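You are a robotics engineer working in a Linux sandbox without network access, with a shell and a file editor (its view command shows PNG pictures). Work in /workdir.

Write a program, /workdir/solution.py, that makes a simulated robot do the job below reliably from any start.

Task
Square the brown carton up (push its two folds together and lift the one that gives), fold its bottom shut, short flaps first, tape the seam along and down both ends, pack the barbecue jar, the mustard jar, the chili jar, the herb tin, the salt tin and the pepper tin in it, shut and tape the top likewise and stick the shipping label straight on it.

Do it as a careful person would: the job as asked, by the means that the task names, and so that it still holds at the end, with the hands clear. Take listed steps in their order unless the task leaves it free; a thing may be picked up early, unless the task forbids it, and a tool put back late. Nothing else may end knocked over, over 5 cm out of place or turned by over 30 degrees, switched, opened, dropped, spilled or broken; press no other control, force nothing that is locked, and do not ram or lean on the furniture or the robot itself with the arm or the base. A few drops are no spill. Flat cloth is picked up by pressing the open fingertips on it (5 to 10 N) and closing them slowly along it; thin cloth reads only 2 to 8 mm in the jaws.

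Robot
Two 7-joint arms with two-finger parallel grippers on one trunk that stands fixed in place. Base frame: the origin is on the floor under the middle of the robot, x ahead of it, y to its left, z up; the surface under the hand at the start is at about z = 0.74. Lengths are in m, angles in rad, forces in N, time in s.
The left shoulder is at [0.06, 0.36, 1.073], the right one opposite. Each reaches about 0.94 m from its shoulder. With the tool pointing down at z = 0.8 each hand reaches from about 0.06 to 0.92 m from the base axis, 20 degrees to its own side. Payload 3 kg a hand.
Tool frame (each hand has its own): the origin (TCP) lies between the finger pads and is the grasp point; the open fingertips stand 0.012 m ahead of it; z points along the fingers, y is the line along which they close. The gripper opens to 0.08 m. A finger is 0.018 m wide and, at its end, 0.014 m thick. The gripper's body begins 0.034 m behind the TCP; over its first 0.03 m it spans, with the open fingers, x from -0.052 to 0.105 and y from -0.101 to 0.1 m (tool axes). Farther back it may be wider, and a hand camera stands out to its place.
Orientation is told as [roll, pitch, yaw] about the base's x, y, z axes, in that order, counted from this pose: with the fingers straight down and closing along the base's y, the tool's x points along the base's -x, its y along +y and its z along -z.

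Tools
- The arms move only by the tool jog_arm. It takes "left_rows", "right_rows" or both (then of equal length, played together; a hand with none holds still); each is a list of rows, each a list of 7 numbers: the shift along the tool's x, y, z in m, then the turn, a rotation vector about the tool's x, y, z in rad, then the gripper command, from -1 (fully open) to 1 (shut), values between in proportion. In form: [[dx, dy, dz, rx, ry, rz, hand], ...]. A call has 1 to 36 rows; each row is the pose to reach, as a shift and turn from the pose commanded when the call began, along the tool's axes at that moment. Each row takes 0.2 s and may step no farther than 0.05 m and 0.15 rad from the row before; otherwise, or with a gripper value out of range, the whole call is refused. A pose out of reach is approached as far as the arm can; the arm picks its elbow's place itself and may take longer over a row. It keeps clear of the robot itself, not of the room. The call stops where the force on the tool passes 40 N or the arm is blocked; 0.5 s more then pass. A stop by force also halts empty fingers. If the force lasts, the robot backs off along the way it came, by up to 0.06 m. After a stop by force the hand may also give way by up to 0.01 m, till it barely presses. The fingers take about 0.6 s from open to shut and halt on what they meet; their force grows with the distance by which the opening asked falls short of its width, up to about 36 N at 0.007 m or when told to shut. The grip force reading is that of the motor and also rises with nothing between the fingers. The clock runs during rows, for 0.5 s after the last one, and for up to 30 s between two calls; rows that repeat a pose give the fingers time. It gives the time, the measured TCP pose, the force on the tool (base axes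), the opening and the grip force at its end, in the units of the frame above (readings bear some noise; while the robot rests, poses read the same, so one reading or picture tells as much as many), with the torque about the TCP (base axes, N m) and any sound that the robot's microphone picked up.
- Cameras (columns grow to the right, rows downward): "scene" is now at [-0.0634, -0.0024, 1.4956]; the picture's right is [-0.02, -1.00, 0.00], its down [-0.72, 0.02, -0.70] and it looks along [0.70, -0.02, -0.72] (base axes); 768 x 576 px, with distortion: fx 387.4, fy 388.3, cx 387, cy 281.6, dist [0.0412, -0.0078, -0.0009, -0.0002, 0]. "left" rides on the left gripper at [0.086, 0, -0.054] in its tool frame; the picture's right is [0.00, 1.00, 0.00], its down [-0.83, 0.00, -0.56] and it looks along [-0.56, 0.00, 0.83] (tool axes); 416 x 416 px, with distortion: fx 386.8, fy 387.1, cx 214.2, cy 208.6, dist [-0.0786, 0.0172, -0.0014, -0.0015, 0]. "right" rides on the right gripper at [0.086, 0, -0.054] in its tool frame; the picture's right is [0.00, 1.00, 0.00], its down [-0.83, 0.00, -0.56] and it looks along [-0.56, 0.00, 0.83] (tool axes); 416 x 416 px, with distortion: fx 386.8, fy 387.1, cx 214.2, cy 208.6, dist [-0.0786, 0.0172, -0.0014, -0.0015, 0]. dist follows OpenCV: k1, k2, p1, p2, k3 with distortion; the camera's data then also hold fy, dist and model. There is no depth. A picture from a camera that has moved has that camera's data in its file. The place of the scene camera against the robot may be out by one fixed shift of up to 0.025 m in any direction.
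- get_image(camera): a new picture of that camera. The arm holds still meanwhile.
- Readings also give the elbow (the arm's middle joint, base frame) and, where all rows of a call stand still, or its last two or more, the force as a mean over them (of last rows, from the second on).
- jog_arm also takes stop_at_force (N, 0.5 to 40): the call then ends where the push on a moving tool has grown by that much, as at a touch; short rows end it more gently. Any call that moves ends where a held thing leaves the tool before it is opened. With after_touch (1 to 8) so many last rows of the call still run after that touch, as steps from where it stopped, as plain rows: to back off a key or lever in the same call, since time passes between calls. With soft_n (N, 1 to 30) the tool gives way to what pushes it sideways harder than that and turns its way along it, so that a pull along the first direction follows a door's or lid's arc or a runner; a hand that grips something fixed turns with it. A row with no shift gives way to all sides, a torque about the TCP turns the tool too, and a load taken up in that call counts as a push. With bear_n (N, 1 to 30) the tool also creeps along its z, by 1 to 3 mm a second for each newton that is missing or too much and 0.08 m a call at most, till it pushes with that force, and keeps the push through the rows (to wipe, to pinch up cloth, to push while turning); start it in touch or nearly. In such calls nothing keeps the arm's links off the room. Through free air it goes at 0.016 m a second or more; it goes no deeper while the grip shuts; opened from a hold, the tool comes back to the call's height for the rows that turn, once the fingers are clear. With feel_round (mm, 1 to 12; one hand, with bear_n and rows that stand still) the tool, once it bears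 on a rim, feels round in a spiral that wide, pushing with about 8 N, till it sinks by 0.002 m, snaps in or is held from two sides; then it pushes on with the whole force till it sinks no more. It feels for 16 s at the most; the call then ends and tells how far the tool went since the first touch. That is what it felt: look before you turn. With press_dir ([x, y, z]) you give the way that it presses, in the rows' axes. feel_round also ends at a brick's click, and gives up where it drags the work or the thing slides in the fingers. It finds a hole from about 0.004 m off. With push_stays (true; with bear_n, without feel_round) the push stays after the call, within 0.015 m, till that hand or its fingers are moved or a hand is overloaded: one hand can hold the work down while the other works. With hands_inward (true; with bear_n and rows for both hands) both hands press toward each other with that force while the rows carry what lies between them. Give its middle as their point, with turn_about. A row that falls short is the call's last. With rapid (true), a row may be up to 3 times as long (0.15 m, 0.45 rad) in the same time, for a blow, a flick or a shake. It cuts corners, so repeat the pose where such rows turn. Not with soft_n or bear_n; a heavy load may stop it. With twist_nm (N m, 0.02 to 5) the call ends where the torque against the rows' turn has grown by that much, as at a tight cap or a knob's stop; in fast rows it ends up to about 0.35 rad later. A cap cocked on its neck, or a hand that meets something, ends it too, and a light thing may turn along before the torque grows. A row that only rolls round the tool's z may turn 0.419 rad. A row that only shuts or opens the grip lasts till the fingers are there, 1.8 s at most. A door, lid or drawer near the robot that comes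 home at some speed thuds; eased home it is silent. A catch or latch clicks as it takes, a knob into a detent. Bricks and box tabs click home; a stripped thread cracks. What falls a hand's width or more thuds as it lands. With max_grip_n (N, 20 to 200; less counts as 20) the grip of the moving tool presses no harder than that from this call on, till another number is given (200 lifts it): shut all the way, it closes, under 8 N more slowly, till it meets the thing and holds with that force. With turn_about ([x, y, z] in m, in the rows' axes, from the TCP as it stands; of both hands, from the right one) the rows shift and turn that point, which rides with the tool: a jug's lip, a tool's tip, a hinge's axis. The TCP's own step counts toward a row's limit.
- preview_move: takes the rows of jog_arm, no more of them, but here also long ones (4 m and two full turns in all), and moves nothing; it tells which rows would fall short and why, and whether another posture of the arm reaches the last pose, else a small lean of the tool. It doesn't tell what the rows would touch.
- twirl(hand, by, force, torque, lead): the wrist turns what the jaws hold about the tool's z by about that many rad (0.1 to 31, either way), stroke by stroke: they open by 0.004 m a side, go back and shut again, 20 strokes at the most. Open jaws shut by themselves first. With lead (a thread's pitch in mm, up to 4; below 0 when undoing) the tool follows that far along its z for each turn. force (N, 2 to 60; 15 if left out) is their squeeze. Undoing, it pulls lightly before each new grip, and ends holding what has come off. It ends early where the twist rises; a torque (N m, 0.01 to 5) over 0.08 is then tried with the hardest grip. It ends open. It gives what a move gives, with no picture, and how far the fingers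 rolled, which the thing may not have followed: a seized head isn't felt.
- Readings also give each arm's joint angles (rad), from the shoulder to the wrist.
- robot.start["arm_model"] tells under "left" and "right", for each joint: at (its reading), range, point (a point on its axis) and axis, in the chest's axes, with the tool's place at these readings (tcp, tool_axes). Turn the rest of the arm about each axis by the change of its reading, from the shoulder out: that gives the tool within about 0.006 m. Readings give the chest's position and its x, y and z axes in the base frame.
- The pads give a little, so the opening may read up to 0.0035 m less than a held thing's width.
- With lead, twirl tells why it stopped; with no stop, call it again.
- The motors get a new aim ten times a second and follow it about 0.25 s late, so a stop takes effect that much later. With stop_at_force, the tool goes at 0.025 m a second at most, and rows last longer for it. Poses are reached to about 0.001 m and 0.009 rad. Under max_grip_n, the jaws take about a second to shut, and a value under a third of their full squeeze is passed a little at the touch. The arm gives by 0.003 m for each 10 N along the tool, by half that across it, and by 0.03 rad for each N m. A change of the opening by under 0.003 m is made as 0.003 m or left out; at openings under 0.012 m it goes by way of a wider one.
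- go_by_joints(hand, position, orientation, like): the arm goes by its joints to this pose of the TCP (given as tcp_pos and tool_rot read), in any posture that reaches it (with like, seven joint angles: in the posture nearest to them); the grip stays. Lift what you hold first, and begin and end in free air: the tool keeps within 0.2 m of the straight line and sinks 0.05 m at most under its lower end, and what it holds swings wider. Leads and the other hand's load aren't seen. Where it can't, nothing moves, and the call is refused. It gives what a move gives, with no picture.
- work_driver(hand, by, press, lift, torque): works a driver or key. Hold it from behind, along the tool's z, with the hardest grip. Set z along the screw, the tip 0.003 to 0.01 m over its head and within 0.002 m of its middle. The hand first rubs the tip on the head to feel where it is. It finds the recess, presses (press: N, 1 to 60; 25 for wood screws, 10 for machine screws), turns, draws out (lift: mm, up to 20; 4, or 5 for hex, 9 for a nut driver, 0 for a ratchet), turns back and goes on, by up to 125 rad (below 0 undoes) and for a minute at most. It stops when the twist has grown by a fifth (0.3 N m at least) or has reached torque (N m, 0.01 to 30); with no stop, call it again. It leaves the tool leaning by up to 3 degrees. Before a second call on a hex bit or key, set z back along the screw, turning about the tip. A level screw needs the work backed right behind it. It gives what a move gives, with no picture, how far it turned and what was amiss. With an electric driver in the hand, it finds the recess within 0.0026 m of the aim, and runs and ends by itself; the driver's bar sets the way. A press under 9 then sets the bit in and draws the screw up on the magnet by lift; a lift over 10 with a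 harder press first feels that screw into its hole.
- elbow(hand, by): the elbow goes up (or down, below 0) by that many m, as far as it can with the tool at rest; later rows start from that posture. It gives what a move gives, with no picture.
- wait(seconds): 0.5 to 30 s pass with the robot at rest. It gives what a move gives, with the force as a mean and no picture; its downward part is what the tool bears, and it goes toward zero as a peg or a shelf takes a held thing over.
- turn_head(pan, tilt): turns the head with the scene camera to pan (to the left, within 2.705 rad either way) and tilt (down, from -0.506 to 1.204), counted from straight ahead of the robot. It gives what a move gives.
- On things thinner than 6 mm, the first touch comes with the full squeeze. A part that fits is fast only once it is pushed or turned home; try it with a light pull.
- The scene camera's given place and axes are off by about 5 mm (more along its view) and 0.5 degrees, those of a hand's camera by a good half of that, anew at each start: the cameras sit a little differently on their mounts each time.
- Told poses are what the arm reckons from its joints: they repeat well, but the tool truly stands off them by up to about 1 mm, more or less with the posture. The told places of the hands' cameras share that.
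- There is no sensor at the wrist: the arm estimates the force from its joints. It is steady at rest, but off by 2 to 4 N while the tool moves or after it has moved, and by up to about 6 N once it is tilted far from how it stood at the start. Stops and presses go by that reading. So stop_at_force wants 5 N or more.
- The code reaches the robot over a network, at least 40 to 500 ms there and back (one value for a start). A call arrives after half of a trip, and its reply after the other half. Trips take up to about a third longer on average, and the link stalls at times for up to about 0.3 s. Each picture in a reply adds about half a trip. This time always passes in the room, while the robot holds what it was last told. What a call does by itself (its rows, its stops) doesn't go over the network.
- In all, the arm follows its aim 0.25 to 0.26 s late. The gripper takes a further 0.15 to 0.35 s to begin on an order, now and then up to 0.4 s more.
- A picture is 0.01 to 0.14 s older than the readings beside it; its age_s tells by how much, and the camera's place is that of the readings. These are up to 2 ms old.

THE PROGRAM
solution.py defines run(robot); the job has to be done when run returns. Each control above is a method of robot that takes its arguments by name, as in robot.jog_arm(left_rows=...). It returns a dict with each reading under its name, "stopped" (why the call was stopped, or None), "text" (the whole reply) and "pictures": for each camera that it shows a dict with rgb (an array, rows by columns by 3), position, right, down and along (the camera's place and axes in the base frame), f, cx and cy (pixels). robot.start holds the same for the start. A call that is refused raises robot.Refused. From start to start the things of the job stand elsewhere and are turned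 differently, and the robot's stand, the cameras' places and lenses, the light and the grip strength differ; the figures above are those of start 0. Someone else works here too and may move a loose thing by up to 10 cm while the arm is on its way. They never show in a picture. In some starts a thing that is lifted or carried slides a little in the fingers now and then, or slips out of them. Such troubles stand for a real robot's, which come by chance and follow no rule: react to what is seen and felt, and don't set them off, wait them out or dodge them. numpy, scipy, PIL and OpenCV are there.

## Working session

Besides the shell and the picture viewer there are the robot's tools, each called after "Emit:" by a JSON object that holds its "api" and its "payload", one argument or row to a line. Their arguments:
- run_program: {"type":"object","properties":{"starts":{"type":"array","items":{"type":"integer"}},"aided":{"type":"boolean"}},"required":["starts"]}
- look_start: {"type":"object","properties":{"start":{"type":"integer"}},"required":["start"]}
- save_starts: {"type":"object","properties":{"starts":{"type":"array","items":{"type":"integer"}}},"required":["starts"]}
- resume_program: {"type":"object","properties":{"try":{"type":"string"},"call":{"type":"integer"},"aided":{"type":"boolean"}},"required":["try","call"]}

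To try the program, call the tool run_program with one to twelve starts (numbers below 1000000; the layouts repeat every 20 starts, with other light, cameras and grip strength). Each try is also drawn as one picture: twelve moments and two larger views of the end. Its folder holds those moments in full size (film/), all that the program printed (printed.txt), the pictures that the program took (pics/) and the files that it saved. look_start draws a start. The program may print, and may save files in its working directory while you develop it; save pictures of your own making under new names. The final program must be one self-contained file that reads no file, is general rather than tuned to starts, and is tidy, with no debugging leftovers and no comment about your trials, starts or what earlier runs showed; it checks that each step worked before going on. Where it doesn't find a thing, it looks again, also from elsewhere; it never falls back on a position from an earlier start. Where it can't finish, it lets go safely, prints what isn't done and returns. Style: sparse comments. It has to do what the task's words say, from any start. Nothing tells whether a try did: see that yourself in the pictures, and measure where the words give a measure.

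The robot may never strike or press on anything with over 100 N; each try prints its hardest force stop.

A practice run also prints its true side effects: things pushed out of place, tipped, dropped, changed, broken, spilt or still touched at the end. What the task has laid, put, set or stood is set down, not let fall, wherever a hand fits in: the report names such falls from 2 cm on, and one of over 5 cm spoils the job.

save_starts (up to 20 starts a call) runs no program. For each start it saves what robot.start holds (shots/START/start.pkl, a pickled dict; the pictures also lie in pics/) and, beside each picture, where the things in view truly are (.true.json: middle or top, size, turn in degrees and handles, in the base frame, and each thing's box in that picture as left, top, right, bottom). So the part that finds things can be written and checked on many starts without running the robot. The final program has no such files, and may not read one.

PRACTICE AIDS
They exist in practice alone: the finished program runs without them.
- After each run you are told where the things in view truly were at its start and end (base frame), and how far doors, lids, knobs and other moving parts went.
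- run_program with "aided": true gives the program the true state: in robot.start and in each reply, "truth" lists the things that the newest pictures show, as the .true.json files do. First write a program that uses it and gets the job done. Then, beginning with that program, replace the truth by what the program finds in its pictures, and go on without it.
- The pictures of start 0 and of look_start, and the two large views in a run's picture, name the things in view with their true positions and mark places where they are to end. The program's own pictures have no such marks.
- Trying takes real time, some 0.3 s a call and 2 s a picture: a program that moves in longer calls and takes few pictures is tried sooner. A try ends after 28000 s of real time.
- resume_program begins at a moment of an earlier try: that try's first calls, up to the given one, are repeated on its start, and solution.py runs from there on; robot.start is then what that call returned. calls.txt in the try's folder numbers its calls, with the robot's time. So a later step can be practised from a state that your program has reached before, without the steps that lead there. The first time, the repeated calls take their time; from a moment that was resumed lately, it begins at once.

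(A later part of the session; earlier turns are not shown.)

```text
 140 400.4 open_top:674>find_box:417        | l [0.713 0.025 0.965] F[0 0 0] w0.0500 q[ 0.3 1.4 -1.5 0.1 1.6 1.8 -2.2] | r [ 0.427 -0.085 0.965] F[0 0 0] w0.0220 q[ 1. -0.1 -0.3 2.5 -0.1 0.8 0.3]  >> IK left 0.211
 141 403.5 open_top:674>find_box:418        | l [0.511 0.124 1.063] F[0 0 0] w0.0800 q[-0.1 1.7 -0.5 0.1 1.  2.6 -0.4] | r [ 0.629 -0.184 1.063] F[0 0 0] w0.0800 q[ 0.8 0.2 -0.5 1.9 0.1 1.1 -1.7]  >> IK left 0.809
=== 8 pack the barbecue jar (after call 142)
 143 409.5 pack:510>pick:472            | l [0.671 0.405 0.96 ] F[0 0 0] w0.0760 q[-0.4 1.7 -0.5 0.1 0.8 2.4 -0.5]  >> IK left 0.526
 144 410.8 pack:510>pick:475            | l [0.671 0.405 0.84 ] F[0 0 0] w0.0760 q[-0.1 1.7 -0.  0.1 0.1 2.2 -0.8]  >> IK left 0.383
 145 411.7 pack:510>pick:476            | l [0.671 0.405 0.809] F[0 0 0] w0.0760 q[-0.1 1.7 -0.  0.1 0.  2.1 -0.8]  >> IK left 0.247
 146 412.8 pack:510>pick:477            | l [0.671 0.405 0.809] F[0 0 0] w0.0500 q[-0.1 1.7 -0.  0.1 0.  2.1 -0.8]  >> IK left 0.247
 147 414.5 pack:512                 | l [0.671 0.405 0.984] F[0 0 0] w0.0500 q[-0.1 1.7 -0.  0.1 0.  2.5 -0.8]  >> IK left 0.415
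 148 418.8 pack:515                 | l [ 0.527 -0.094 0.984] F[0 0 0] w0.0500 q[ 0.3 1.7 -0.9 0.1 1.3 2.2 -0.1]  >> IK left 0.589
 149 420.5 pack:516>set_down:485          | l [ 0.527 -0.094 0.837] F[0 0 0] w0.0500 q[ 0.7 1.7 -0.1 0.1 0.3 2. -0.4]  >> IK left 0.478
 150 421.4 pack:516>set_down:486          | l [ 0.527 -0.094 0.816] F[0 0 0] w0.0500 q[ 0.7 1.7 -0.1 0.1 0.2 2. -0.4]  >> IK left 0.211
 151 422.5 pack:516>set_down:487          | l [ 0.527 -0.094 0.816] F[0 0 0] w0.0590 q[ 0.7 1.7 -0.1 0.1 0.2 2. -0.4]  >> IK left 0.211
 152 424.0 pack:516>set_down:488          | l [ 0.53 -0.092 0.96 ] F[0 0 0] w0.0590 q[ 0.6 1.7 -0.4 0.1 0.6 2.3 -0.3]  >> IK left 0.368
=== 9 pack the mustard jar (after call 152)
 153 427.5 pack:510>pick:472            | l [0.77 0.21 0.96] F[0 0 0] w0.0760 q[-0.  1.4 -1.5 0.1 1.6 1.8 -1.2]  >> IK left 0.313
 154 428.8 pack:510>pick:475            | l [0.77 0.21 0.84] F[0 0 0] w0.0760 q[-0.4 1.6 -1.5 0.1 1.6 1.8 -1.1]  >> IK left 0.535
 155 429.7 pack:510>pick:476            | l [0.77 0.21 0.809] F[0 0 0] w0.0760 q[-0.8 1.7 -1.2 0.1 1.3 1.9 -0.9]  >> IK left 0.838
 156 430.8 pack:510>pick:477            | l [0.77 0.21 0.809] F[0 0 0] w0.0500 q[ 0.2 1.7 -0.1 0.1 0.1 1.7 -1.3]  >> IK left 0.182
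 157 432.5 pack:512                 | l [0.77 0.21 0.984] F[0 0 0] w0.0500 q[ 0.1 1.5 -0.7 0.1 0.7 1.9 -1.3]  >> IK left 0.266
 158 435.0 pack:515                 | l [ 0.645 -0.048 0.984] F[0 0 0] w0.0500 q[-0.1 1.4 -1.4 0.1 1.6 1.9 -0.3]  >> IK left 0.589
 159 436.7 pack:516>set_down:485          | l [ 0.645 -0.048 0.837] F[0 0 0] w0.0500 q[ 0.6 1.7 -0.  0.1 -0.1 1.8 -0.6]  >> IK left 1.011
 160 437.6 pack:516>set_down:486          | l [ 0.645 -0.048 0.816] F[0 0 0] w0.0500 q[ 0.7 1.7 0.  0.1 -0.2 1.7 -0.6]  >> IK left 0.185
 161 438.7 pack:516>set_down:487          | l [ 0.645 -0.048 0.816] F[0 0 0] w0.0590 q[ 0.7 1.7 0.1 0.1 -0.2 1.7 -0.6]  >> IK left 0.185
 162 440.2 pack:516>set_down:488          | l [ 0.641 -0.05  0.96 ] F[0 0 0] w0.0590 q[ 0.8 1.7 0.4 0.1 -0.6 2.1 -0.7]  >> IK left 0.371
=== 10 pack the chili jar (after call 162)
 163 443.9 pack:510>pick:472            | l [0.79 0.37 0.96] F[0 0 0] w0.0760 q[ 0.2 1.5 1.3 0.1 -1.4 1.8 -1. ]  >> IK left 0.249
 164 445.2 pack:510>pick:475            | l [0.79 0.37 0.84] F[0 0 0] w0.0760 q[ 0.3 1.6 1.5 0.1 -1.5 1.7 -1.1]  >> IK left 0.382
 165 446.1 pack:510>pick:476            | l [0.79 0.37 0.809] F[0 0 0] w0.0760 q[ 0.4 1.7 1.5 0.1 -1.5 1.7 -1.1]  >> IK left 0.450
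 166 447.2 pack:510>pick:477            | l [0.79 0.37 0.809] F[0 0 0] w0.0500 q[ 1.2 1.7 1.1 0.1 -1.3 2. -1.4]  >> IK left 0.967
 167 448.9 pack:512                 | l [0.79 0.37 0.984] F[0 0 0] w0.0500 q[ 0.1 1.4 1.4 0.1 -1.4 1.9 -1. ]  >> IK left 0.269
 168 452.2 pack:515                 | l [ 0.586 -0.071 0.984] F[0 0 0] w0.0500 q[ 1.6 1.7 0.8 0.1 -1.3 2.3 -1. ]  >> IK left 0.788
 169 454.1 pack:516>set_down:485          | l [ 0.586 -0.071 0.831] F[0 0 0] w0.0500 q[ 0.7 1.7 0.  0.1 -0.  1.9 -0.5]  >> IK left 0.457
 170 455.0 pack:516>set_down:486          | l [ 0.586 -0.071 0.81 ] F[0 0 0] w0.0500 q[ 0.7 1.7 0.  0.1 -0.  1.9 -0.5]  >> IK left 0.195
 171 456.1 pack:516>set_down:487          | l [ 0.586 -0.071 0.81 ] F[0 0 0] w0.0590 q[ 0.7 1.7 -0.  0.1 0.  1.9 -0.5]  >> IK left 0.195
 172 457.8 pack:516>set_down:488          | l [ 0.586 -0.071 0.96 ] F[0 0 0] w0.0590 q[ 0.7 1.7 -0.  0.1 0.  2.2 -0.5]  >> IK left 0.370
=== 11 pack the herb tin (after call 172)
 173 463.9 pack:510>pick:472            | l [0.58 0.38 0.96] F[0 0 0] w0.0760 q[ 0.7 0.1 -0.8 2.3 0.1 0.8 1.8]  >> IK left 0.292
=== 12 pack the salt tin (after call 183)
=== 13 pack the pepper tin (after call 195)
=== 14 fold the top shut (after call 207)
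=== 15 tape the top (after call 226)
=== 16 stick the label on (after call 261)
 272 723.1 stick_label:778             | r [ 0.535 -0.089 0.891] F[0 0 0] w0.0220 q[ 1.5 0.7 -1.1 2.5 -0.7 -0.5 -3.6]  >> IK right 0.040
 276 728.5 stick_label:782             | r [ 0.535 -0.089 0.891] F[0 0 0] w0.0120 q[ 1.5 0.7 -1.1 2.5 -0.7 -0.5 -3.6]  >> IK right 0.025
 277 731.0 stick_label:783             | r [ 0.512 -0.098 0.891] F[0 0 0] w0.0120 q[ 1.6 0.7 -1.2 2.6 -0.6 -0.5 -3.6]  >> IK right 0.037
 278 732.5 stick_label:784             | r [ 0.52 -0.202 0.991] F[0 0 0] w0.0120 q[ 1.9 0.4 -1.8 2.7 -1.1 -0.5 -3.6]  >> IK right 0.034
 279 740.4 stick_label:785>park_right:794      | r [ 0.355 -0.443 1.097] F[0 0 0] w0.0120 q[ 1.6 0.6 -2.3 2.2 -2.7 -0.5 2. ]  >> IK right 0.299
 280 741.3 stick_label:785>park_right:794      | r [ 0.35 -0.45 1.1 ] F[0 0 0] w0.0120 q[ 1.5 0.7 -2.3 2.2 -2.7 -0.5 2. ]  >> IK right 0.338
 284 759.3 stick_label:791>find_box:418       | l [0.511 0.124 1.063] F[0 0 0] w0.0800 q[ 0.4 -0.1 0.1 2.2 0.  1. -0.7] | r [ 0.629 -0.184 1.063] F[0 0 0] w0.0800 q[ 0.6 0.6 -0.5 1.1 -2.8 -0.5 1.4]  >> IK right 0.334
 284 759.3 stick_label:791>find_box:418       | l solution.py:821: UserWarning: Gimbal lock detected. Setting third angle to zero since it is not possible to uniquely determine all angles.
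  rep = _call(self, name, **kw)
```

```bash
cd /workdir && ls && wc -l src/*.py && cat src/00_base.py src/10_bot.py
```

```text
__pycache__
build.py
dev
mk.sh
pics
runs
shots
solution.py
src
start0
tools
v
   96 src/00_base.py
  169 src/10_bot.py
   97 src/20_poses.py
  432 src/40_job.py
    6 src/90_run.py
  166 src/99_dev.py
  966 total
"""Erects, tapes, packs, shuts and labels a carton with two arms."""
import math

import cv2
import numpy as np
from scipy.spatial.transform import Rotation, Slerp

HANDS = ("left", "right")
X, Y, Z = np.eye(3)
TOOL_DOWN = np.diag([-1.0, 1.0, -1.0])
OPEN, SHUT = 0.08, 0.0
TIP, PAD = 0.011, 0.009  # TCP to the finger's end; half a finger's width

TABLE = 0.74
CARD, FLAP, WALL = 0.0037, 0.083, 0.101
HALF_L, HALF_W = 0.12, 0.085  # the carton's inside
FOLD = HALF_L + HALF_W
UPRIGHT, UPTURNED = 0.1074, 0.1897  # height of the shut end that faces up
ITEMS = {"barbecue jar": 0.074, "mustard jar": 0.074, "chili jar": 0.074,
         "herb tin": 0.058, "salt tin": 0.058, "pepper tin": 0.058}
ROLLER, ROLLER_R = np.array([-0.193, -0.034, 0.0]), 0.012  # from the grasp on the gun's handle, in tool axes
GUN_MID = 0.029
LABEL_L, LABEL_W, FEEDER = 0.114, 0.076, 0.075


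class Trouble(Exception):
    pass


def vec(*a):
    return np.array(a, float)


def norm(v):
    return float(np.linalg.norm(v))


def unit(v):
    return np.asarray(v, float) / norm(v)


def sin(deg):
    return math.sin(math.radians(deg))


def cos(deg):
    return math.cos(math.radians(deg))


def turn(axis, deg):
    return Rotation.from_rotvec(unit(axis) * math.radians(deg)).as_matrix()


def rotvec(R):
    return Rotation.from_matrix(R).as_rotvec()


def axes(z, x):
    z = unit(z)
    x = unit(x - (x @ z) * z)
    return np.column_stack([x, np.cross(z, x), z])


def down(yaw=0.0):
    return turn(Z, yaw) @ TOOL_DOWN


def blend(keys, steps):
    """Tuples between the keys, no farther apart than steps; the first key is left out."""
    out = []
    for a, b in zip(keys, keys[1:]):
        a, b = np.array(a, float), np.array(b, float)
        n = max(1, math.ceil(np.max(np.abs(b - a) / steps) - 1e-6))
        out += [a + (b - a) * k / n for k in range(1, n + 1)]
    return out


class Place:
    """A frame over the table: d ahead along the heading (degrees), side to its left, z from the height top."""

    def __init__(self, x, y, heading=0.0, top=0.0):
        self.x, self.y, self.heading, self.top = float(x), float(y), float(heading), top
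        self.d, self.side = vec(cos(heading), sin(heading), 0), vec(-sin(heading), cos(heading), 0)

    def at(self, s=0.0, l=0.0, z=0.0):
        return vec(self.x, self.y, TABLE + self.top + z) + s * self.d + l * self.side

    def local(self, p):
        q = np.asarray(p, float)[..., :2] - (self.x, self.y)
        return q @ self.d[:2], q @ self.side[:2]

    def key(self):
        return self.x, self.y, self.heading

    def gap(self, other):
        return math.hypot(self.x - other.x, self.y - other.y)


class Arm:
    """Kinematics of one arm, in the base frame."""

    def __init__(self, start, hand):
        m = start["arm_model"][hand]
        chest, C = np.array(start["chest position"]), np.array(start["chest axes"]).T
        self.at, self.range = np.array(m["at"]), np.array(m["range"])
        self.point = np.array(m["point"]) @ C.T + chest
        self.axis = np.array([unit(C @ a) for a in m["axis"]])
        self.tcp = C @ m["tcp"] + chest
        self.tool = Rotation.from_matrix(C @ np.array(m["tool_axes"]).T).as_matrix()
        self.cross = [np.cross(np.eye(3), a) for a in self.axis]

    def chain(self, q):
        R, t, points, lines = np.eye(3), np.zeros(3), [], []
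        for p, a, K, d in zip(self.point, self.axis, self.cross, q - self.at):
            points.append(R @ p + t)
            lines.append(R @ a)
            S = np.eye(3) + math.sin(d) * K + (1 - math.cos(d)) * K @ K
            R, t = R @ S, R @ (p - S @ p) + t
        return R @ self.tcp + t, R @ self.tool, np.array(points), np.array(lines)

    def solve(self, p, R, q, rounds=40):
        q = np.array(q, float)
        lo, hi = self.range.T + [[0.03], [-0.03]]
        for _ in range(rounds):
            pc, Rc, points, lines = self.chain(q)
            e = np.r_[p - pc, 0.3 * rotvec(R @ Rc.T)]
            if norm(e) < 3e-4:
                break
            J = np.vstack([np.cross(lines, pc - points).T, 0.3 * lines.T])
            W = np.clip(np.minimum(q - lo, hi - q) / 0.4, 0.02, 1)
            dq = W * (J.T @ np.linalg.solve((J * W) @ J.T + 1e-4 * np.eye(6), e))
            q = np.clip(q + dq * min(1, 0.3 / np.abs(dq).max()), lo, hi)
        return q, norm(e)

    def margin(self, q):
        return np.min(np.minimum(q - self.range[:, 0], self.range[:, 1] - q))

    def plain(self, q):
        """The same tool pose with the elbow brought upright."""
        p, R = self.chain(q)[:2]
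        for _ in range(8):
            q = self.solve(p, R, q + vec(0.4, 0, -0.4, 0, 0, 0, 0) * q[2], 15)[0]
        return q

    def posture(self, p, R):
        """The plain, elbow-up posture for a pose."""
        def cost(q, e):
            return 100 * e + abs(q[2]) + 0.3 * abs(q[4]) + 3 * max(0, 0.4 - self.margin(q))
        seeds = ((0, 0), (0, -2.2), (0, 1.6), (1.2, 0.6), (1.2, -1.8), (-1.2, 0.6), (-1.2, -1.8))
        return min((self.solve(p, R, [0.1, 0.2, 0, 2.1, q5, 1.1, q7]) for q5, q7 in seeds), key=lambda r: cost(*r))[0]


class Bot:
    """Moves the hands through base-frame poses (position, axes, opening); a missing part stays as it is."""

    def __init__(self, robot):
        self.robot, self.last = robot, robot.start
        self.arm = {h: Arm(robot.start, h) for h in HANDS}
        self.p, self.R, self.w = {}, {}, {h: self.width(h) for h in HANDS}
        self.sounds = ""
        self.sync(*HANDS)

    def call(self, name, **kw):
        reply = getattr(self.robot, name)(**kw)
        if "left_tcp_pos" in reply:
            self.last = reply
        self.sounds += "".join(line for line in reply["text"].splitlines() if "heard" in line)
        return reply

    def heard(self, sound):
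        found, self.sounds = sound in self.sounds, ""
        return found

    def pos(self, h):
        return np.array(self.last[h + "_tcp_pos"], float)

    def rot(self, h):
        return Rotation.from_euler("xyz", self.last[h + "_tool_rot"]).as_matrix() @ TOOL_DOWN

    def joints(self, h):
        return np.array(self.last[h + "_joint angles"], float)

    def force(self, h):
        return np.array(self.last[h + "_contact_force"], float)

    def width(self, h):
        return self.last[h + "_grip_width"]

    def sync(self, *hands):
        for h in hands:
            self.p[h], self.R[h] = self.pos(h), self.rot(h)

    def wait(self, seconds):
        self.call("wait", seconds=seconds)

    def play(self, paths, may_stop=False, **kw):
        """Runs one pose a row; tells whether the move was stopped."""
        n = max(map(len, paths.values()))
        paths = {h: list(path) + [path[-1]] * (n - len(path)) for h, path in paths.items()}
        for i in range(0, n, 36):
            rows = {h + "_rows": [[*(self.R[h].T @ (p - self.p[h])).tolist(), *rotvec(self.R[h].T @ R).tolist(),
                                   float(np.clip(1 - 2 * w / OPEN, -1, 1))] for p, R, w in path[i:i + 36]]
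                    for h, path in paths.items()}
            reply = self.call("jog_arm", **rows, **kw)
            for h, path in paths.items():
                self.p[h], self.R[h], self.w[h] = path[i:i + 36][-1]
            if reply["stopped"] or "out of reach" in reply["text"]:
                self.sync(*paths)
                if not may_stop:
                    raise Trouble("a move fell short (%s)" % (reply["stopped"] or "out of reach"))
                return True
        return False

    def line(self, h, way, step, angle):
        p0, R0, w0 = self.p[h], self.R[h], self.w[h]
        rows = []
        for pose in way if isinstance(way, list) else [way]:
            pose = pose if isinstance(pose, tuple) else (pose,)
            p, R, w = (new if new is not None else old for new, old in zip(pose + (None, None), (p0, R0, w0)))
            rv = rotvec(R0.T @ R)
            n = max(1, math.ceil(norm(p - p0) / step), math.ceil(norm(rv) / angle))
            rows += [(p0 + (p - p0) * k / n, R0 @ Rotation.from_rotvec(rv * k / n).as_matrix(), w) for k in range(1, n + 1)]
            p0, R0, w0 = p, R, w
        return rows

    def go(self, left=None, right=None, step=0.04, angle=0.13, **kw):
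        """Straight lines to a pose or through a list of poses."""
        ways = {h: way for h, way in zip(HANDS, (left, right)) if way is not None}
        return self.play({h: self.line(h, way, step, angle) for h, way in ways.items()}, **kw)

    def shift(self, left=None, right=None, **kw):
        return self.go(*(None if by is None else self.p[h] + by for h, by in zip(HANDS, (left, right))), **kw)

    def grip(self, left=None, right=None, **kw):
        return self.go(*(None if w is None else [(None, None, w)] * 2 for w in (left, right)), **kw)

    def rise(self, z, hands=HANDS):
        low = {h: np.r_[self.p[h][:2], z] for h in hands if self.p[h][2] < z - 0.005}
        if low:
            self.go(**low)

    def swing(self, h, p, R, w=None):
        """Rows on a straight line, turning the way the joints would."""
        arm = self.arm[h]
        q0, q1 = arm.plain(self.joints(h)), arm.posture(p, R)
        f = np.linspace(0, 1, 9)
        Rs = [self.R[h]] + [arm.chain(q0 + (q1 - q0) * s)[1] for s in f[1:-1]] + [R]
        stride = norm(p - self.p[h]) / 8 / 0.045
        cost = np.r_[0, np.cumsum([max(stride, norm(rotvec(a.T @ b)) / 0.14, 1e-3) for a, b in zip(Rs, Rs[1:])])]
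        t = np.minimum(np.linspace(0, cost[-1], math.ceil(cost[-1]) + 1)[1:], cost[-1])
        turns = Slerp(cost, Rotation.from_matrix(Rs))(t).as_matrix()
        return [(self.p[h] + (p - self.p[h]) * s, Rk, self.w[h] if w is None else w)
                for s, Rk in zip(np.interp(t, cost, f), turns)]

    def travel(self, left=None, right=None):
        """Through free air to a pose that may be turned a long way."""
        goals = {h: goal for h, goal in zip(HANDS, (left, right)) if goal is not None}
        self.play({h: self.swing(h, *goal) for h, goal in goals.items()})
        self.sync(*goals)

    def bear(self, h, force, stays=False):
        """Presses straight down from a touch."""
        self.play({h: [(self.p[h], self.R[h], self.w[h])] * 4}, bear_n=force,
                  press_dir=(self.R[h].T @ -Z).tolist(), push_stays=stays)
        self.sync(h)
```

```bash
cd /workdir && cat src/20_poses.py src/40_job.py
```

```text
def raised(pose, by):
    return (pose[0] + Z * by, *pose[1:])


def moved(pose, by):
    return (pose[0] + by, *pose[1:])


def fingers(tips, inward, lean, w=SHUT):
    """Fingers down, the camera outward, the hand leaning outward; tips is the middle of their ends."""
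    R = axes(inward * sin(lean) - Z * cos(lean), -inward)
    return tips - R[:, 2] * TIP, R, w


def on_flap(hinge, inward, deg, r, lean, inside=False):
    """Shut fingers r from the hinge of a flap that is folded deg inward."""
    along, outer = Z * cos(deg) + inward * sin(deg), Z * sin(deg) - inward * cos(deg)
    R = fingers(hinge, inward, lean)[1]
    corner = PAD * abs(R[:, 0] @ outer)
    if inside:
        tips = hinge + r * along - outer * corner
    elif deg >= -lean:
        tips = hinge + r * along + outer * (CARD + corner)
    else:  # the flap's edge rides on the fingers' side
        tips = hinge + FLAP * along + outer * CARD + R[:, 0] * PAD + R[:, 2] * (FLAP - r)
    return fingers(tips, inward, lean)


def hinges(box, kind):
    """Hinge and inward direction of the left hand's flap and of the right hand's."""
    if kind == "long":
        return [(box.at(0, s * HALF_W, -CARD), -s * box.side) for s in (1, -1)]
    return [(box.at(s * HALF_L, 0, -0.0072), -s * box.d) for s in (1, -1)]


def flap_arc(hinge, keys, inside=False):
    return [on_flap(*hinge, *k, inside) for k in [keys[0]] + blend(keys, (6, 0.01, 6))]


def squaring(flat, deg, press=0.0):
    """Both hands while the flat carton's walls stand at deg: the left one backs the fold that stays down."""
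    u = -flat.side
    wall, out = u * cos(deg) + Z * sin(deg), u * sin(deg) - Z * cos(deg)
    squeeze = np.interp(deg, [2, 6, 12, 25, 40, 80], [0.015, 0.015, 0.008, 0.004, 0.002, 0.0])
    fold = flat.at(0, FOLD - np.interp(deg, [2, 70], [0, 0.11]), CARD)

    lean = np.interp(deg, [42, 72], [0, 27])
    p, R, _ = fingers(fold + Z * (0.02 * sin(lean) - 0.0017), u, lean)
    p = p + R[:, 0] * PAD
    overlap = max((p + R @ corner - fold) @ out + CARD for corner in (vec(-PAD, 0, TIP), vec(-0.052, 0, -0.045)))
    left = p + u * (squeeze - (overlap / sin(deg) if deg > 50 else CARD * sin(deg))), R, 0.05

    lean = np.interp(deg, [20, 95], [8.6, 49])
    off = CARD * max(sin(lean), sin(deg - lean)) + 0.007 * max(0, sin(deg - lean - 90))
    p, R, _ = fingers(fold + u * (2 * HALF_L - squeeze) + wall * (2 * HALF_W - press), -u, -lean)
    return left, (p + R[:, 0] * (PAD + off) + R[:, 2] * 0.006, R, 0.05)


def pinching(middle, across, half, roll, tilt, w):
    """Level hands with their fingertips on opposite walls, wrists raised; across points from left to right."""
    poses = []
    for z in (across, -across):
        R = turn(across, roll) @ axes(z, Z) @ turn(Y, -tilt * cos(roll))
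        poses.append((middle - z * (half + PAD * abs(sin(tilt * cos(roll)))) - R[:, 2] * TIP, R, w))
    return poses


def gun_pose(box, roller, s, z, rise, force=0.0, facing=0.0):
    """The gun with its roller at (s, z) over the seam, its handle rise degrees above the way back.

    With force it is aimed so much deeper as the arms give, into a face whose normal is facing degrees from up."""
    R = axes(box.side, Z * sin(rise) - box.d * cos(rise))
    normal = Z * cos(facing) + box.d * sin(facing)
    give = 0.00045 + 0.0005 * abs(sin(facing)) + 0.03 * norm(np.cross(R @ roller, normal)) ** 2
    return box.at(s, 0, z) - R @ roller - normal * force * give, R, SHUT


def slot(name):
    """Jars stand in a row on the right, tins on the left; the middle ones come last."""
    k = list(ITEMS).index(name)
    return (-0.073, 0.073, 0.0)[k % 3], (-0.044, 0.030)[k // 3]


def packing(box, name, depth):
    """The hand sets an item down; at the ends it rolls inward to clear the wall, and the item rights itself."""
    s, l = slot(name)
    roll = np.sign(s) * (8 if "jar" in name else 12)
    up = Z * cos(roll) - box.d * sin(roll)
    foot = box.at(s, l, (0.0072 if s else CARD) - box.top) + Z * 0.025 * abs(sin(roll))
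    return foot + up * (ITEMS[name] - depth), axes(-up, -np.sign(l) * box.side)


def label_pose(p, heading, pitch, w):
    ahead = vec(cos(heading), sin(heading), 0)
    return p, axes(ahead * cos(pitch) - Z * sin(pitch), np.cross(Z, ahead)), w


class Job:
    GRASP_DEPTH = 0.005
    HOVER = TABLE + 0.22

    def __init__(self, robot):
        self.bot = Bot(robot)
        self.eyes = Eyes(self.bot)
        self.items, self.packed = {}, []
        self.flat = self.site = self.box = self.gun = self.label = self.flaps = None

    def steps(self):
        return [("find the things", self.find_things),
                ("clear the work place", self.clear_site),
                ("square the carton up", self.square),
                ("stand the carton on its head", self.stand_up),
                ("fold the bottom shut", self.shut_bottom),
                ("tape the bottom", self.tape),
                ("turn the carton upright", self.flip),
                ("open the top flaps", self.open_top),
                *(("pack the " + name, lambda name=name: self.pack(name)) for name in ITEMS),
                ("fold the top shut", self.shut_top),
                ("tape the top", self.tape),
                ("stick the label on", self.stick_label)]

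    # Finding things

    def park(self):
        self.bot.rise(1.06)
        self.bot.travel((vec(0.3, 0.5, 1.13), down(), OPEN / 2), (vec(0.3, -0.5, 1.13), down(), OPEN / 2))

    def survey(self):
        self.park()
        return self.eyes.survey()

    def find_things(self):
        seen = self.survey()
        self.items, self.flat, self.gun, self.label = seen.items, seen.flat, seen.gun, seen.label
        self.find_flat()
        x = float(np.clip(seen.near_edge + 0.22, 0.46, 0.57))
        y = float(np.clip(self.flat.y, np.interp(x, [0.46, 0.51, 0.53, 0.57], [-0.02, -0.06, -0.06, -0.03]), 0.03))
        self.site = Place(x, y, 28 - (x - 0.52) * 140 - (y + 0.03) * 70)

    def find_flat(self):
        flat = self.flat
        self.bot.rise(1.0)
        self.bot.travel(*((vec(flat.x - 0.15, flat.y + s * 0.14, 1.07), down(), OPEN / 2) for s in (1, -1)))
        self.flat = self.eyes.flat(flat)

    def over(self, box, lateral=0.165, up=0.216):
        return [(box.at(0, s * lateral, up), axes(-Z, s * box.side), SHUT) for s in (1, -1)]

    def find_box(self, flaps):
        self.bot.rise(self.box.at(z=FLAP + 0.035)[2])
        self.bot.travel(*(pose[:2] + (OPEN,) for pose in self.over(self.box)))
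        self.box, self.flaps = self.eyes.box(self.box, flaps)

    # Jars and tins

    def drag_path(self):
        """The flat carton goes clear of the gun first, then straight and level with the work place."""
        y = max(self.flat.y, self.gun.at(0.089, 0.03)[1] + 0.054 + FOLD + 0.07)
        keys = [self.flat.key(), (self.flat.x, y, self.flat.heading), (self.site.x, y, 0)]
        return [self.flat] + [Place(*k) for k in blend(keys, (0.012, 0.012, 3))]

    def in_the_way(self, p, spare=0.0):
        """Whether an item at p (or at each of them) would be hit by the carton or by a hand that works on it."""
        s, l = self.site.local(p)
        hit = (np.hypot(s, l) < 0.275 + spare) | ((abs(s) < 0.07 + spare) & (abs(l) < 0.34 + spare))
        if self.box is None:
            path = self.drag_path()
            for flat in path:
                s, l = flat.local(p)
                hit |= np.hypot(np.maximum(abs(s) - 0.134, 0), np.maximum(abs(l) - FOLD, 0)) < 0.042 + spare
            hit |= (abs(s) < 0.14 + spare) & (abs(l) < FOLD + 0.10 + spare)
            hit |= (abs(s) < 0.06 + spare) & (abs(l) < FOLD + 0.175 + spare)
        return hit

    def others(self, name):
        return np.array([p for n, p in self.items.items() if n != name and n not in self.packed]).reshape(-1, 2)

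    def free_spot(self, name):
        spots = np.mgrid[0.2:0.9:0.01, 0.0:0.75:0.01].reshape(2, -1).T
        reach = np.linalg.norm(spots - self.bot.arm["left"].point[1, :2], axis=1)
        spots = spots[(reach > 0.31) & (reach < 0.73) & ~self.in_the_way(spots, 0.012)]
        spots = spots[self.eyes.bare(spots)]
        room = np.linalg.norm(spots[:, None] - self.others(name), axis=2).min(axis=1, initial=1.0)
        if not (room > 0.08).any():
            raise Trouble("no room to set the %s aside" % name)
        cost = np.linalg.norm(spots - self.items[name], axis=1) + 5 * np.maximum(0.1 - room, 0) + (room <= 0.08)
        return spots[np.argmin(cost)]

    def grasp_yaw(self, name, p, like):
        """The yaw near like at which the fingers miss the other items and the hand misses the carton."""
        def cost(yaw):
            hand = Place(*p, yaw)
            s, l = hand.local(self.others(name))
            room = np.min(np.hypot(np.maximum(abs(s) - 0.011, 0), np.maximum(abs(l) - 0.064, 0)), initial=1.0) - 0.026
            if self.box is not None:
                s, l = self.box.local([hand.at(*q) for q in ((-0.11, 0), (0.052, 0), (0, 0.11), (0, -0.11))])
                room = min(room, np.min(np.maximum(abs(s) - 0.2, abs(l) - 0.17)))
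            return abs(yaw - like) + 1e4 * max(0.012 - room, 0)
        return min(range(-90, 121, 10), key=cost)

    def pick(self, name, like=0):
        bot = self.bot
        yaw = self.grasp_yaw(name, self.items[name], like)
        bot.rise(self.HOVER, ["left"])
        bot.travel((np.r_[self.items[name], self.HOVER], down(yaw), 0.076))
        self.items[name] = self.eyes.item(name, self.items[name])
        grasp = np.r_[self.items[name], TABLE + ITEMS[name] - self.GRASP_DEPTH]
        bot.go((np.r_[grasp[:2], TABLE + 0.1], down(yaw)))
        bot.go(grasp, stop_at_force=10)
        bot.grip(SHUT)
        if not 0.04 < bot.width("left") < 0.06:
            raise Trouble("missed the " + name)
        return yaw

    def set_down(self, p, R):
        """Lowers what the left hand holds till it stands, and lets go."""
        bot = self.bot
        bot.go((p + Z * 0.018, R), step=0.03)
        bot.go(p - Z * 0.003, stop_at_force=6, may_stop=True)
        bot.grip(bot.width("left") + 0.009)
        bot.go([bot.p["left"] - R[:, 2] * 0.03, np.r_[(p - R[:, 2] * 0.03)[:2], self.HOVER]])

    def set_aside(self, name):
        spot = self.free_spot(name)
        yaw = self.grasp_yaw(name, spot, self.pick(name))
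        start = self.bot.p["left"]
        way = start[:2] + np.linspace(0, 1, 30)[:, None] * (spot - start[:2])
        crowded = np.linalg.norm(way[:, None] - self.others(name), axis=2).min() < 0.1
        lift = Z * (0.09 if crowded else 0.025)
        end = np.r_[spot, start[2]]
        self.bot.go([start + lift] * 2 + [(end + lift, down(yaw))] * 2, step=0.03)
        self.set_down(end, down(yaw))
        self.items[name] = spot

    def clear_site(self):
        self.bot.travel(right=(vec(0.35, -0.45, 1.1), down()))
        for name in sorted(self.items, key=lambda n: -self.items[n][1]):
            if self.in_the_way(self.items[name]):
                self.set_aside(name)

    def pack(self, name):
        bot = self.bot
        self.pick(name, -50 if "jar" in name else 90)
        high = TABLE + 0.17 + ITEMS[name]
        bot.rise(high, ["left"])
        self.box, _ = self.eyes.box(self.box, self.flaps, ["right"])
        p, R = packing(self.box, name, self.GRASP_DEPTH)
        bot.travel((np.r_[p[:2], high], R))
        self.set_down(p, R)
        self.eyes.item(name, self.box.at(*slot(name))[:2], 0.006)
        self.packed.append(name)

    # The carton

    def drag(self):
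        bot, path = self.bot, self.drag_path()
        if path[0].gap(path[-1]) < 0.01 and abs(path[0].heading) < 4:
            return
        left, right = ([(flat.at(0, s * 0.11, z + 0.009), axes(-Z, s * flat.side), 0.03) for flat in path]
                       for s, z in ((1, 0.0107), (-1, 0.0137)))
        bot.rise(self.HOVER)
        bot.travel(raised(left[0], 0.16), raised(right[0], 0.16))
        bot.go(raised(left[0], 0.012), raised(right[0], 0.012))
        bot.go([left[0]] * 2 + left, [right[0]] * 2 + right, step=0.006)
        self.flat = path[-1]
        self.find_flat()

    def square(self):
        bot = self.bot
        self.drag()
        flat = self.flat

        def sweep(degrees, press):
            bot.play({"right": [squaring(flat, deg, press)[1] for deg in degrees]})

        left, right = squaring(flat, 2)
        outside = moved(left, flat.side * 0.026), moved(right, -flat.side * 0.026)
        bot.travel(*(raised(pose, 0.16) for pose in outside))
        bot.go(*(raised(pose, 0.02) for pose in outside))
        bot.go(*outside, step=0.01)
        bot.go(left, right, step=0.003)
        rising = [squaring(flat, deg) for deg in np.r_[3.5:14:1.5, 16:107:3]]
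        bot.play(dict(zip(HANDS, zip(*rising))))
        bot.go(right=squaring(flat, 107, 0.005)[1], step=0.002)
        p = bot.p["left"]
        bot.go([p + flat.side * 0.03 + Z * 0.02, p + flat.side * 0.07 + Z * 0.1,
                (p + flat.side * 0.22 + Z * 0.24, down(-45))])
        sweep(np.r_[110:134:3], 0.005)
        bot.wait(28)  # the creases need time to take the bend
        sweep(np.r_[131:99:-3], 0.001)
        sweep(np.r_[98:87:-3], -0.004)
        p = bot.p["right"]
        bot.go(right=[p - flat.side * 0.05 + Z * 0.03, p - flat.side * 0.08 + Z * 0.1], step=0.015)
        self.box = Place(*flat.at(0, FOLD - 0.11 - HALF_L)[:2], flat.heading)

    def carry(self, keys, tilt, w, step=0.02):
        """Both hands' pinch through keys of (x, y, z, heading, half the gap, roll)."""
        rows = [pinching(k[:3], -Place(0, 0, k[3]).side, k[4], k[5], tilt, w)
                for k in blend(keys, (step, step, step, 3, 0.004, 6))]
        self.bot.play(dict(zip(HANDS, zip(*rows))))

    def turn_over(self, start, end, headings, half, rolls, height, w):
        """Pinches the carton at start, rolls it at that height and sets it down with the pinch at end."""
        bot, tilt = self.bot, 12
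        wide, tight = half + 0.022, half - 0.007

        def key(p, k, gap, z=None):
            return (*p[:2], p[2] if z is None else z, headings[k], gap, rolls[k])

        beside = pinching(start, -Place(0, 0, headings[0]).side, wide, rolls[0], tilt, w)
        bot.travel(*(raised(pose, 0.2) for pose in beside))
        bot.go(*beside)
        self.carry([key(start, 0, wide), key(start, 0, tight)], tilt, w)
        self.carry([key(start, 0, tight), key(start, 0, tight, start[2] + 0.02), key(start, 0, tight, TABLE + height),
                    key(end, 1, tight, TABLE + height), key(end, 1, tight, end[2] + 0.012)], tilt, w, 0.012)
        self.carry([key(end, 1, tight, end[2] + 0.012), key(end, 1, tight, end[2] - 0.002)], tilt, w, 0.003)
        self.carry([key(end, 1, tight, end[2] - 0.002), key(end, 1, wide)], tilt, w)
        bot.shift(Z * 0.2, Z * 0.2)

    def stand_up(self):
        bot, site = self.bot, self.site
        bot.rise(1.02)
        bot.travel(*(pose[:2] + (OPEN,) for pose in self.over(self.box, 0.2, 0.36)))
        tube = self.eyes.tube(self.box)
        height = 0.135
        ahead = height - HALF_W - CARD
        self.turn_over(tube.at(z=height), vec(site.x + ahead, site.y, TABLE + FLAP + CARD / 2 + WALL / 2),
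                       (tube.heading, 0), HALF_L + CARD, (55, -35), 0.21, 0.05)
        self.box = Place(site.x, site.y, 90, UPTURNED)
        bot.travel(*self.hold_short_flaps(self.box, OPEN, 0.15))
        self.box, _ = self.eyes.box(self.box, (0, 0, 0, 0))
        path = [Place(*k, UPTURNED) for k in blend([self.box.key(), site.key()], (0.015, 0.015, 5))]
        bot.go(*self.hold_short_flaps(self.box, 0.04, 0.05))
        bot.go(*self.hold_short_flaps(self.box, 0.04), step=0.02)
        bot.grip(SHUT, SHUT)
        bot.play(dict(zip(HANDS, zip(*(self.hold_short_flaps(box, SHUT) for box in path)))))
        bot.grip(0.03, 0.03)
        self.box = path[-1]

    def hold_short_flaps(self, box, w, up=0.0):
        return [(box.at(s * (HALF_L + CARD / 2), 0, 0.061 + up), axes(-Z, s * box.side), w) for s in (1, -1)]

    def flip(self):
        self.find_box((90, 90, 90, 90))
        box, site, height = self.box, self.site, 0.104
        self.turn_over(box.at(z=height - box.top), site.at(z=UPTURNED - height), (box.heading, site.heading),
                       HALF_W + CARD, (180, 0), 0.2, 0.07)
        self.box = Place(*site.key(), UPRIGHT)

    # Flaps

    def flare(self, kind):
        bot = self.bot
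        keys = [(10, 0.068, 0), (-60, 0.068, 0), (-108, 0.06, 0)]
        arcs = [flap_arc(hinge, keys, inside=True) for hinge in hinges(self.box, kind)]
        bot.rise(self.box.at(z=FLAP + 0.035)[2])
        bot.travel(*(raised(arc[0], 0.05) for arc in arcs))
        bot.go(*(arc[:1] + arc + arc[-1:] * 8 for arc in arcs), step=0.02)
        bot.go(*(raised(arc[-1], 0.12)[0] + n * 0.025 for arc, (_, n) in zip(arcs, hinges(self.box, kind))))

    def fold_short(self, deep):
        bot, pair = self.bot, hinges(self.box, "short")
        arcs = [flap_arc(hinge, [(min(rest, 0) - 3, 0.066, 0), (10, 0.066, 5), (55, 0.062, 10), (deep, 0.052, 15)])
                for hinge, rest in zip(pair, self.flaps[2:])]
        n = min(map(len, arcs))
        arcs = [[arc[k] for k in np.linspace(0, len(arc) - 1, n).round().astype(int)] for arc in arcs]
        outside = [moved(arc[0], -inward * 0.014) for arc, (_, inward) in zip(arcs, pair)]
        bot.travel(*(raised(pose, 0.05) for pose in outside))
        bot.go(*outside, step=0.02)
        bot.go(*arcs, step=0.02)
        bot.wait(20)
        bot.go(*(flap_arc(hinge, [(deep, 0.052, 15), (45, 0.062, 10)]) for hinge in pair))

    def fold_long(self):
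        """The left hand keeps the short flaps down until the right long flap lies on them."""
        bot, box = self.bot, self.box
        pair = hinges(box, "long")
        end = (86, 0.052, 42)
        arcs = [flap_arc(hinge, [(rest - 3, 0.064, 20), (0, 0.064, 30), (40, 0.056, 42), end])
                for hinge, rest in zip(pair, self.flaps[:2])]
        outside = [moved(arc[0], -inward * 0.025) for arc, (_, inward) in zip(arcs, pair)]
        holder = fingers(box.at(0, 0.045, -0.009), -box.side, 10, OPEN)
        bot.travel(raised(holder, 0.1), raised(outside[1], 0.07))
        bot.go(raised(holder, 0.06), outside[1], step=0.025)
        bot.go(holder, step=0.01)
        bot.go(right=arcs[1], step=0.015)
        bot.go([moved(holder, Z * 0.075 + box.side * 0.015), raised(outside[0], 0.08), outside[0]])
        bot.go(arcs[0], step=0.015)
        bot.wait(5)
        bot.go(*(flap_arc(hinge, [end, (20, 0.058, 42)]) for hinge in pair))

    def shut(self, deep):
        self.fold_short(deep)
        self.find_box((*self.flaps[:2], 60, 60))
        self.fold_long()
        self.find_box((45, 45, 90, 90))

    def shut_bottom(self):
        self.flare("long")
        self.flaps = (-58, -58, 0, 0)
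        self.shut(112)

    def open_top(self):
        self.find_box((0, 0, 0, 0))
        self.flare("long")
        self.flare("short")
        self.find_box((-58, -58, -58, -58))
        self.bot.travel(right=(self.box.at(0, -0.27, 0.2), turn(self.box.d, 12) @ axes(-Z, -self.box.side), OPEN))

    def shut_top(self):
        self.find_box(self.flaps)
        self.shut(103)

    # Tape

    def take_gun(self):
        bot = self.bot
        bot.travel(right=(self.gun.at(0.03, 0, 0.24), down(self.gun.heading), 0.06))
        self.gun = self.eyes.gun(self.gun)
        bot.go(right=(self.gun.at(z=GUN_MID + 0.04), down(self.gun.heading)))
        bot.go(right=self.gun.at(z=GUN_MID), stop_at_force=10)
        bot.grip(right=SHUT)
        if not 0.016 < bot.width("right") < 0.028:
            raise Trouble("missed the tape gun")
        bot.go(right=self.gun.at(z=self.box.top + 0.13), step=0.03)

    def return_gun(self):
        bot = self.bot
        bot.travel(right=(self.gun.at(z=self.box.top + 0.1), down(self.gun.heading)))
        bot.go(right=self.gun.at(z=GUN_MID + 0.018))
        bot.go(right=self.gun.at(z=GUN_MID - 0.002), stop_at_force=8, may_stop=True)
        bot.grip(right=0.06)
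        bot.shift(right=Z * 0.25)

    def press_top(self, s, w, force):
        box = self.box
        pose = box.at(s, 0, 0.012), axes(-Z, -box.d), w
        self.bot.travel(raised(pose, 0.1))
        self.bot.go([raised(pose, 0.012)], step=0.015)
        self.bot.go(raised(pose, -0.002), step=0.005)
        self.bot.bear("left", force, stays=True)

    def tape(self):
        bot, box = self.bot, self.box
        end, r = HALF_L + CARD, ROLLER_R
        self.take_gun()
        self.press_top(-0.075, 0.06, 15)
        roller = self.eyes.roller()

        def roll(*keys):
            bot.play({"right": [gun_pose(box, roller, *k) for k in blend(keys, (0.008, 0.006, 3, 2, 23))]})

        def round_edge(s, facing, rise, force):
            return s + r * sin(facing), r * cos(facing), rise, force, facing

        start = (end + r, -0.056, 90, 6, 90)
        over = (end - 0.03, r, 80, 8, 0)
        before_edge = (0.02 - end, r, 42, 8, 0)
        foot = (-end - r, -0.056, 24, 7, -90)
        bot.travel(right=gun_pose(box, roller, end + r + 0.012, 0.03, 85))
        bot.go(right=gun_pose(box, roller, end + r + 0.012, -0.056, 88), step=0.02)
        bot.go(right=gun_pose(box, roller, *start), step=0.005)
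        bot.heard("rip")
        roll(start, round_edge(end, 90, 90, 6))
        laid = [bot.heard("rip")]
        roll(round_edge(end, 90, 90, 6), round_edge(end, 45, 87, 7), round_edge(end, 0, 84, 8), over)
        p = bot.p["left"]
        bot.go([p + Z * 0.03, p + Z * 0.08 + box.side * 0.2])
        roll(over, before_edge)
        laid.append(bot.heard("rip"))
        self.press_top(0.05, 0.075, 20)
        roll(before_edge, round_edge(-end, 0, 38, 8), round_edge(-end, -45, 31, 7), round_edge(-end, -90, 26, 7))
        bot.heard("rip")
        roll(round_edge(-end, -90, 26, 7), foot)
        laid.append(bot.heard("rip"))
        pose, cut = foot, False
        for rise in (46, 52, 57, 62):
            tilted = (*foot[:2], rise, 5, -90)
            roll(pose, tilted)
            pose, cut = tilted, bot.heard("snap")
            if cut:
                break
        print("tape", laid, cut, rise)
        p = bot.p["right"]
        bot.go(right=[p - box.d * 0.025, p - box.d * 0.025 - box.side * 0.05 + Z * 0.11], step=0.025)
        bot.shift(left=Z * 0.1)
        self.return_gun()

    # Label

    def stick_label(self):
        bot = self.bot
        self.find_box((90, 90, 90, 90))
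        box = self.box
        bot.travel(right=(self.label.at(-0.06, 0, FEEDER + 0.17), down(self.label.heading), 0.06))
        label = self.eyes.label(self.label, FEEDER)
        edge = label_pose(label.at(0.007 - LABEL_L / 2, 0, FEEDER + 0.011), label.heading, 42, 0.04)
        bot.travel(right=moved(edge, Z * 0.08 - label.d * 0.04))
        bot.go(right=[moved(edge, -label.d * 0.04)] * 2 + [edge], step=0.015)
        bot.go(right=[(None, None, w) for w in (0.03, 0.02, 0.01, SHUT, SHUT)])
        bot.go(right=[edge[0] + Z * z - label.d * back for z, back in ((0.02, 0.005), (0.06, 0.01), (0.2, 0.02))], step=0.01)

        lane = -0.043
        far = box.at(LABEL_L / 2 - 0.01, lane)

        def laying(up, pitch, r=0.112):
            return label_pose(far + r * (Z * sin(up) - box.d * cos(up)) - Z * 0.001, box.heading, pitch, SHUT)

        pin = fingers(far - box.d * 0.02 + Z * 0.003, -box.d, 15)
        bot.travel(moved(pin, Z * 0.1 + box.d * 0.05), raised(laying(54, 42), 0.04))
        bot.go(right=[laying(54, 42), laying(40, 42), laying(24, 47, 0.11)], step=0.008)
        bot.go(raised(pin, 0.015))
        bot.go(pin, step=0.005)
        bot.bear("left", 10, stays=True)
        bot.grip(right=0.012)
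        bot.shift(right=-box.d * 0.025, step=0.003)
        bot.shift(right=Z * 0.1 - box.d * 0.03 - box.side * 0.1)
        self.park_right()
        dabs = []
        for s in np.arange(0.011, LABEL_L, 0.0185):
            pose = fingers(far - box.d * s, -box.d, 0, 0.025)
            dabs += [raised(pose, 0.012), raised(pose, -0.003), raised(pose, -0.003), raised(pose, 0.012)]
        bot.go([raised(pin, 0.015)] + dabs, step=0.008)
        self.find_box((90, 90, 90, 90))

    def park_right(self):
        self.bot.travel(right=(vec(0.35, -0.45, 1.1), down()))
```

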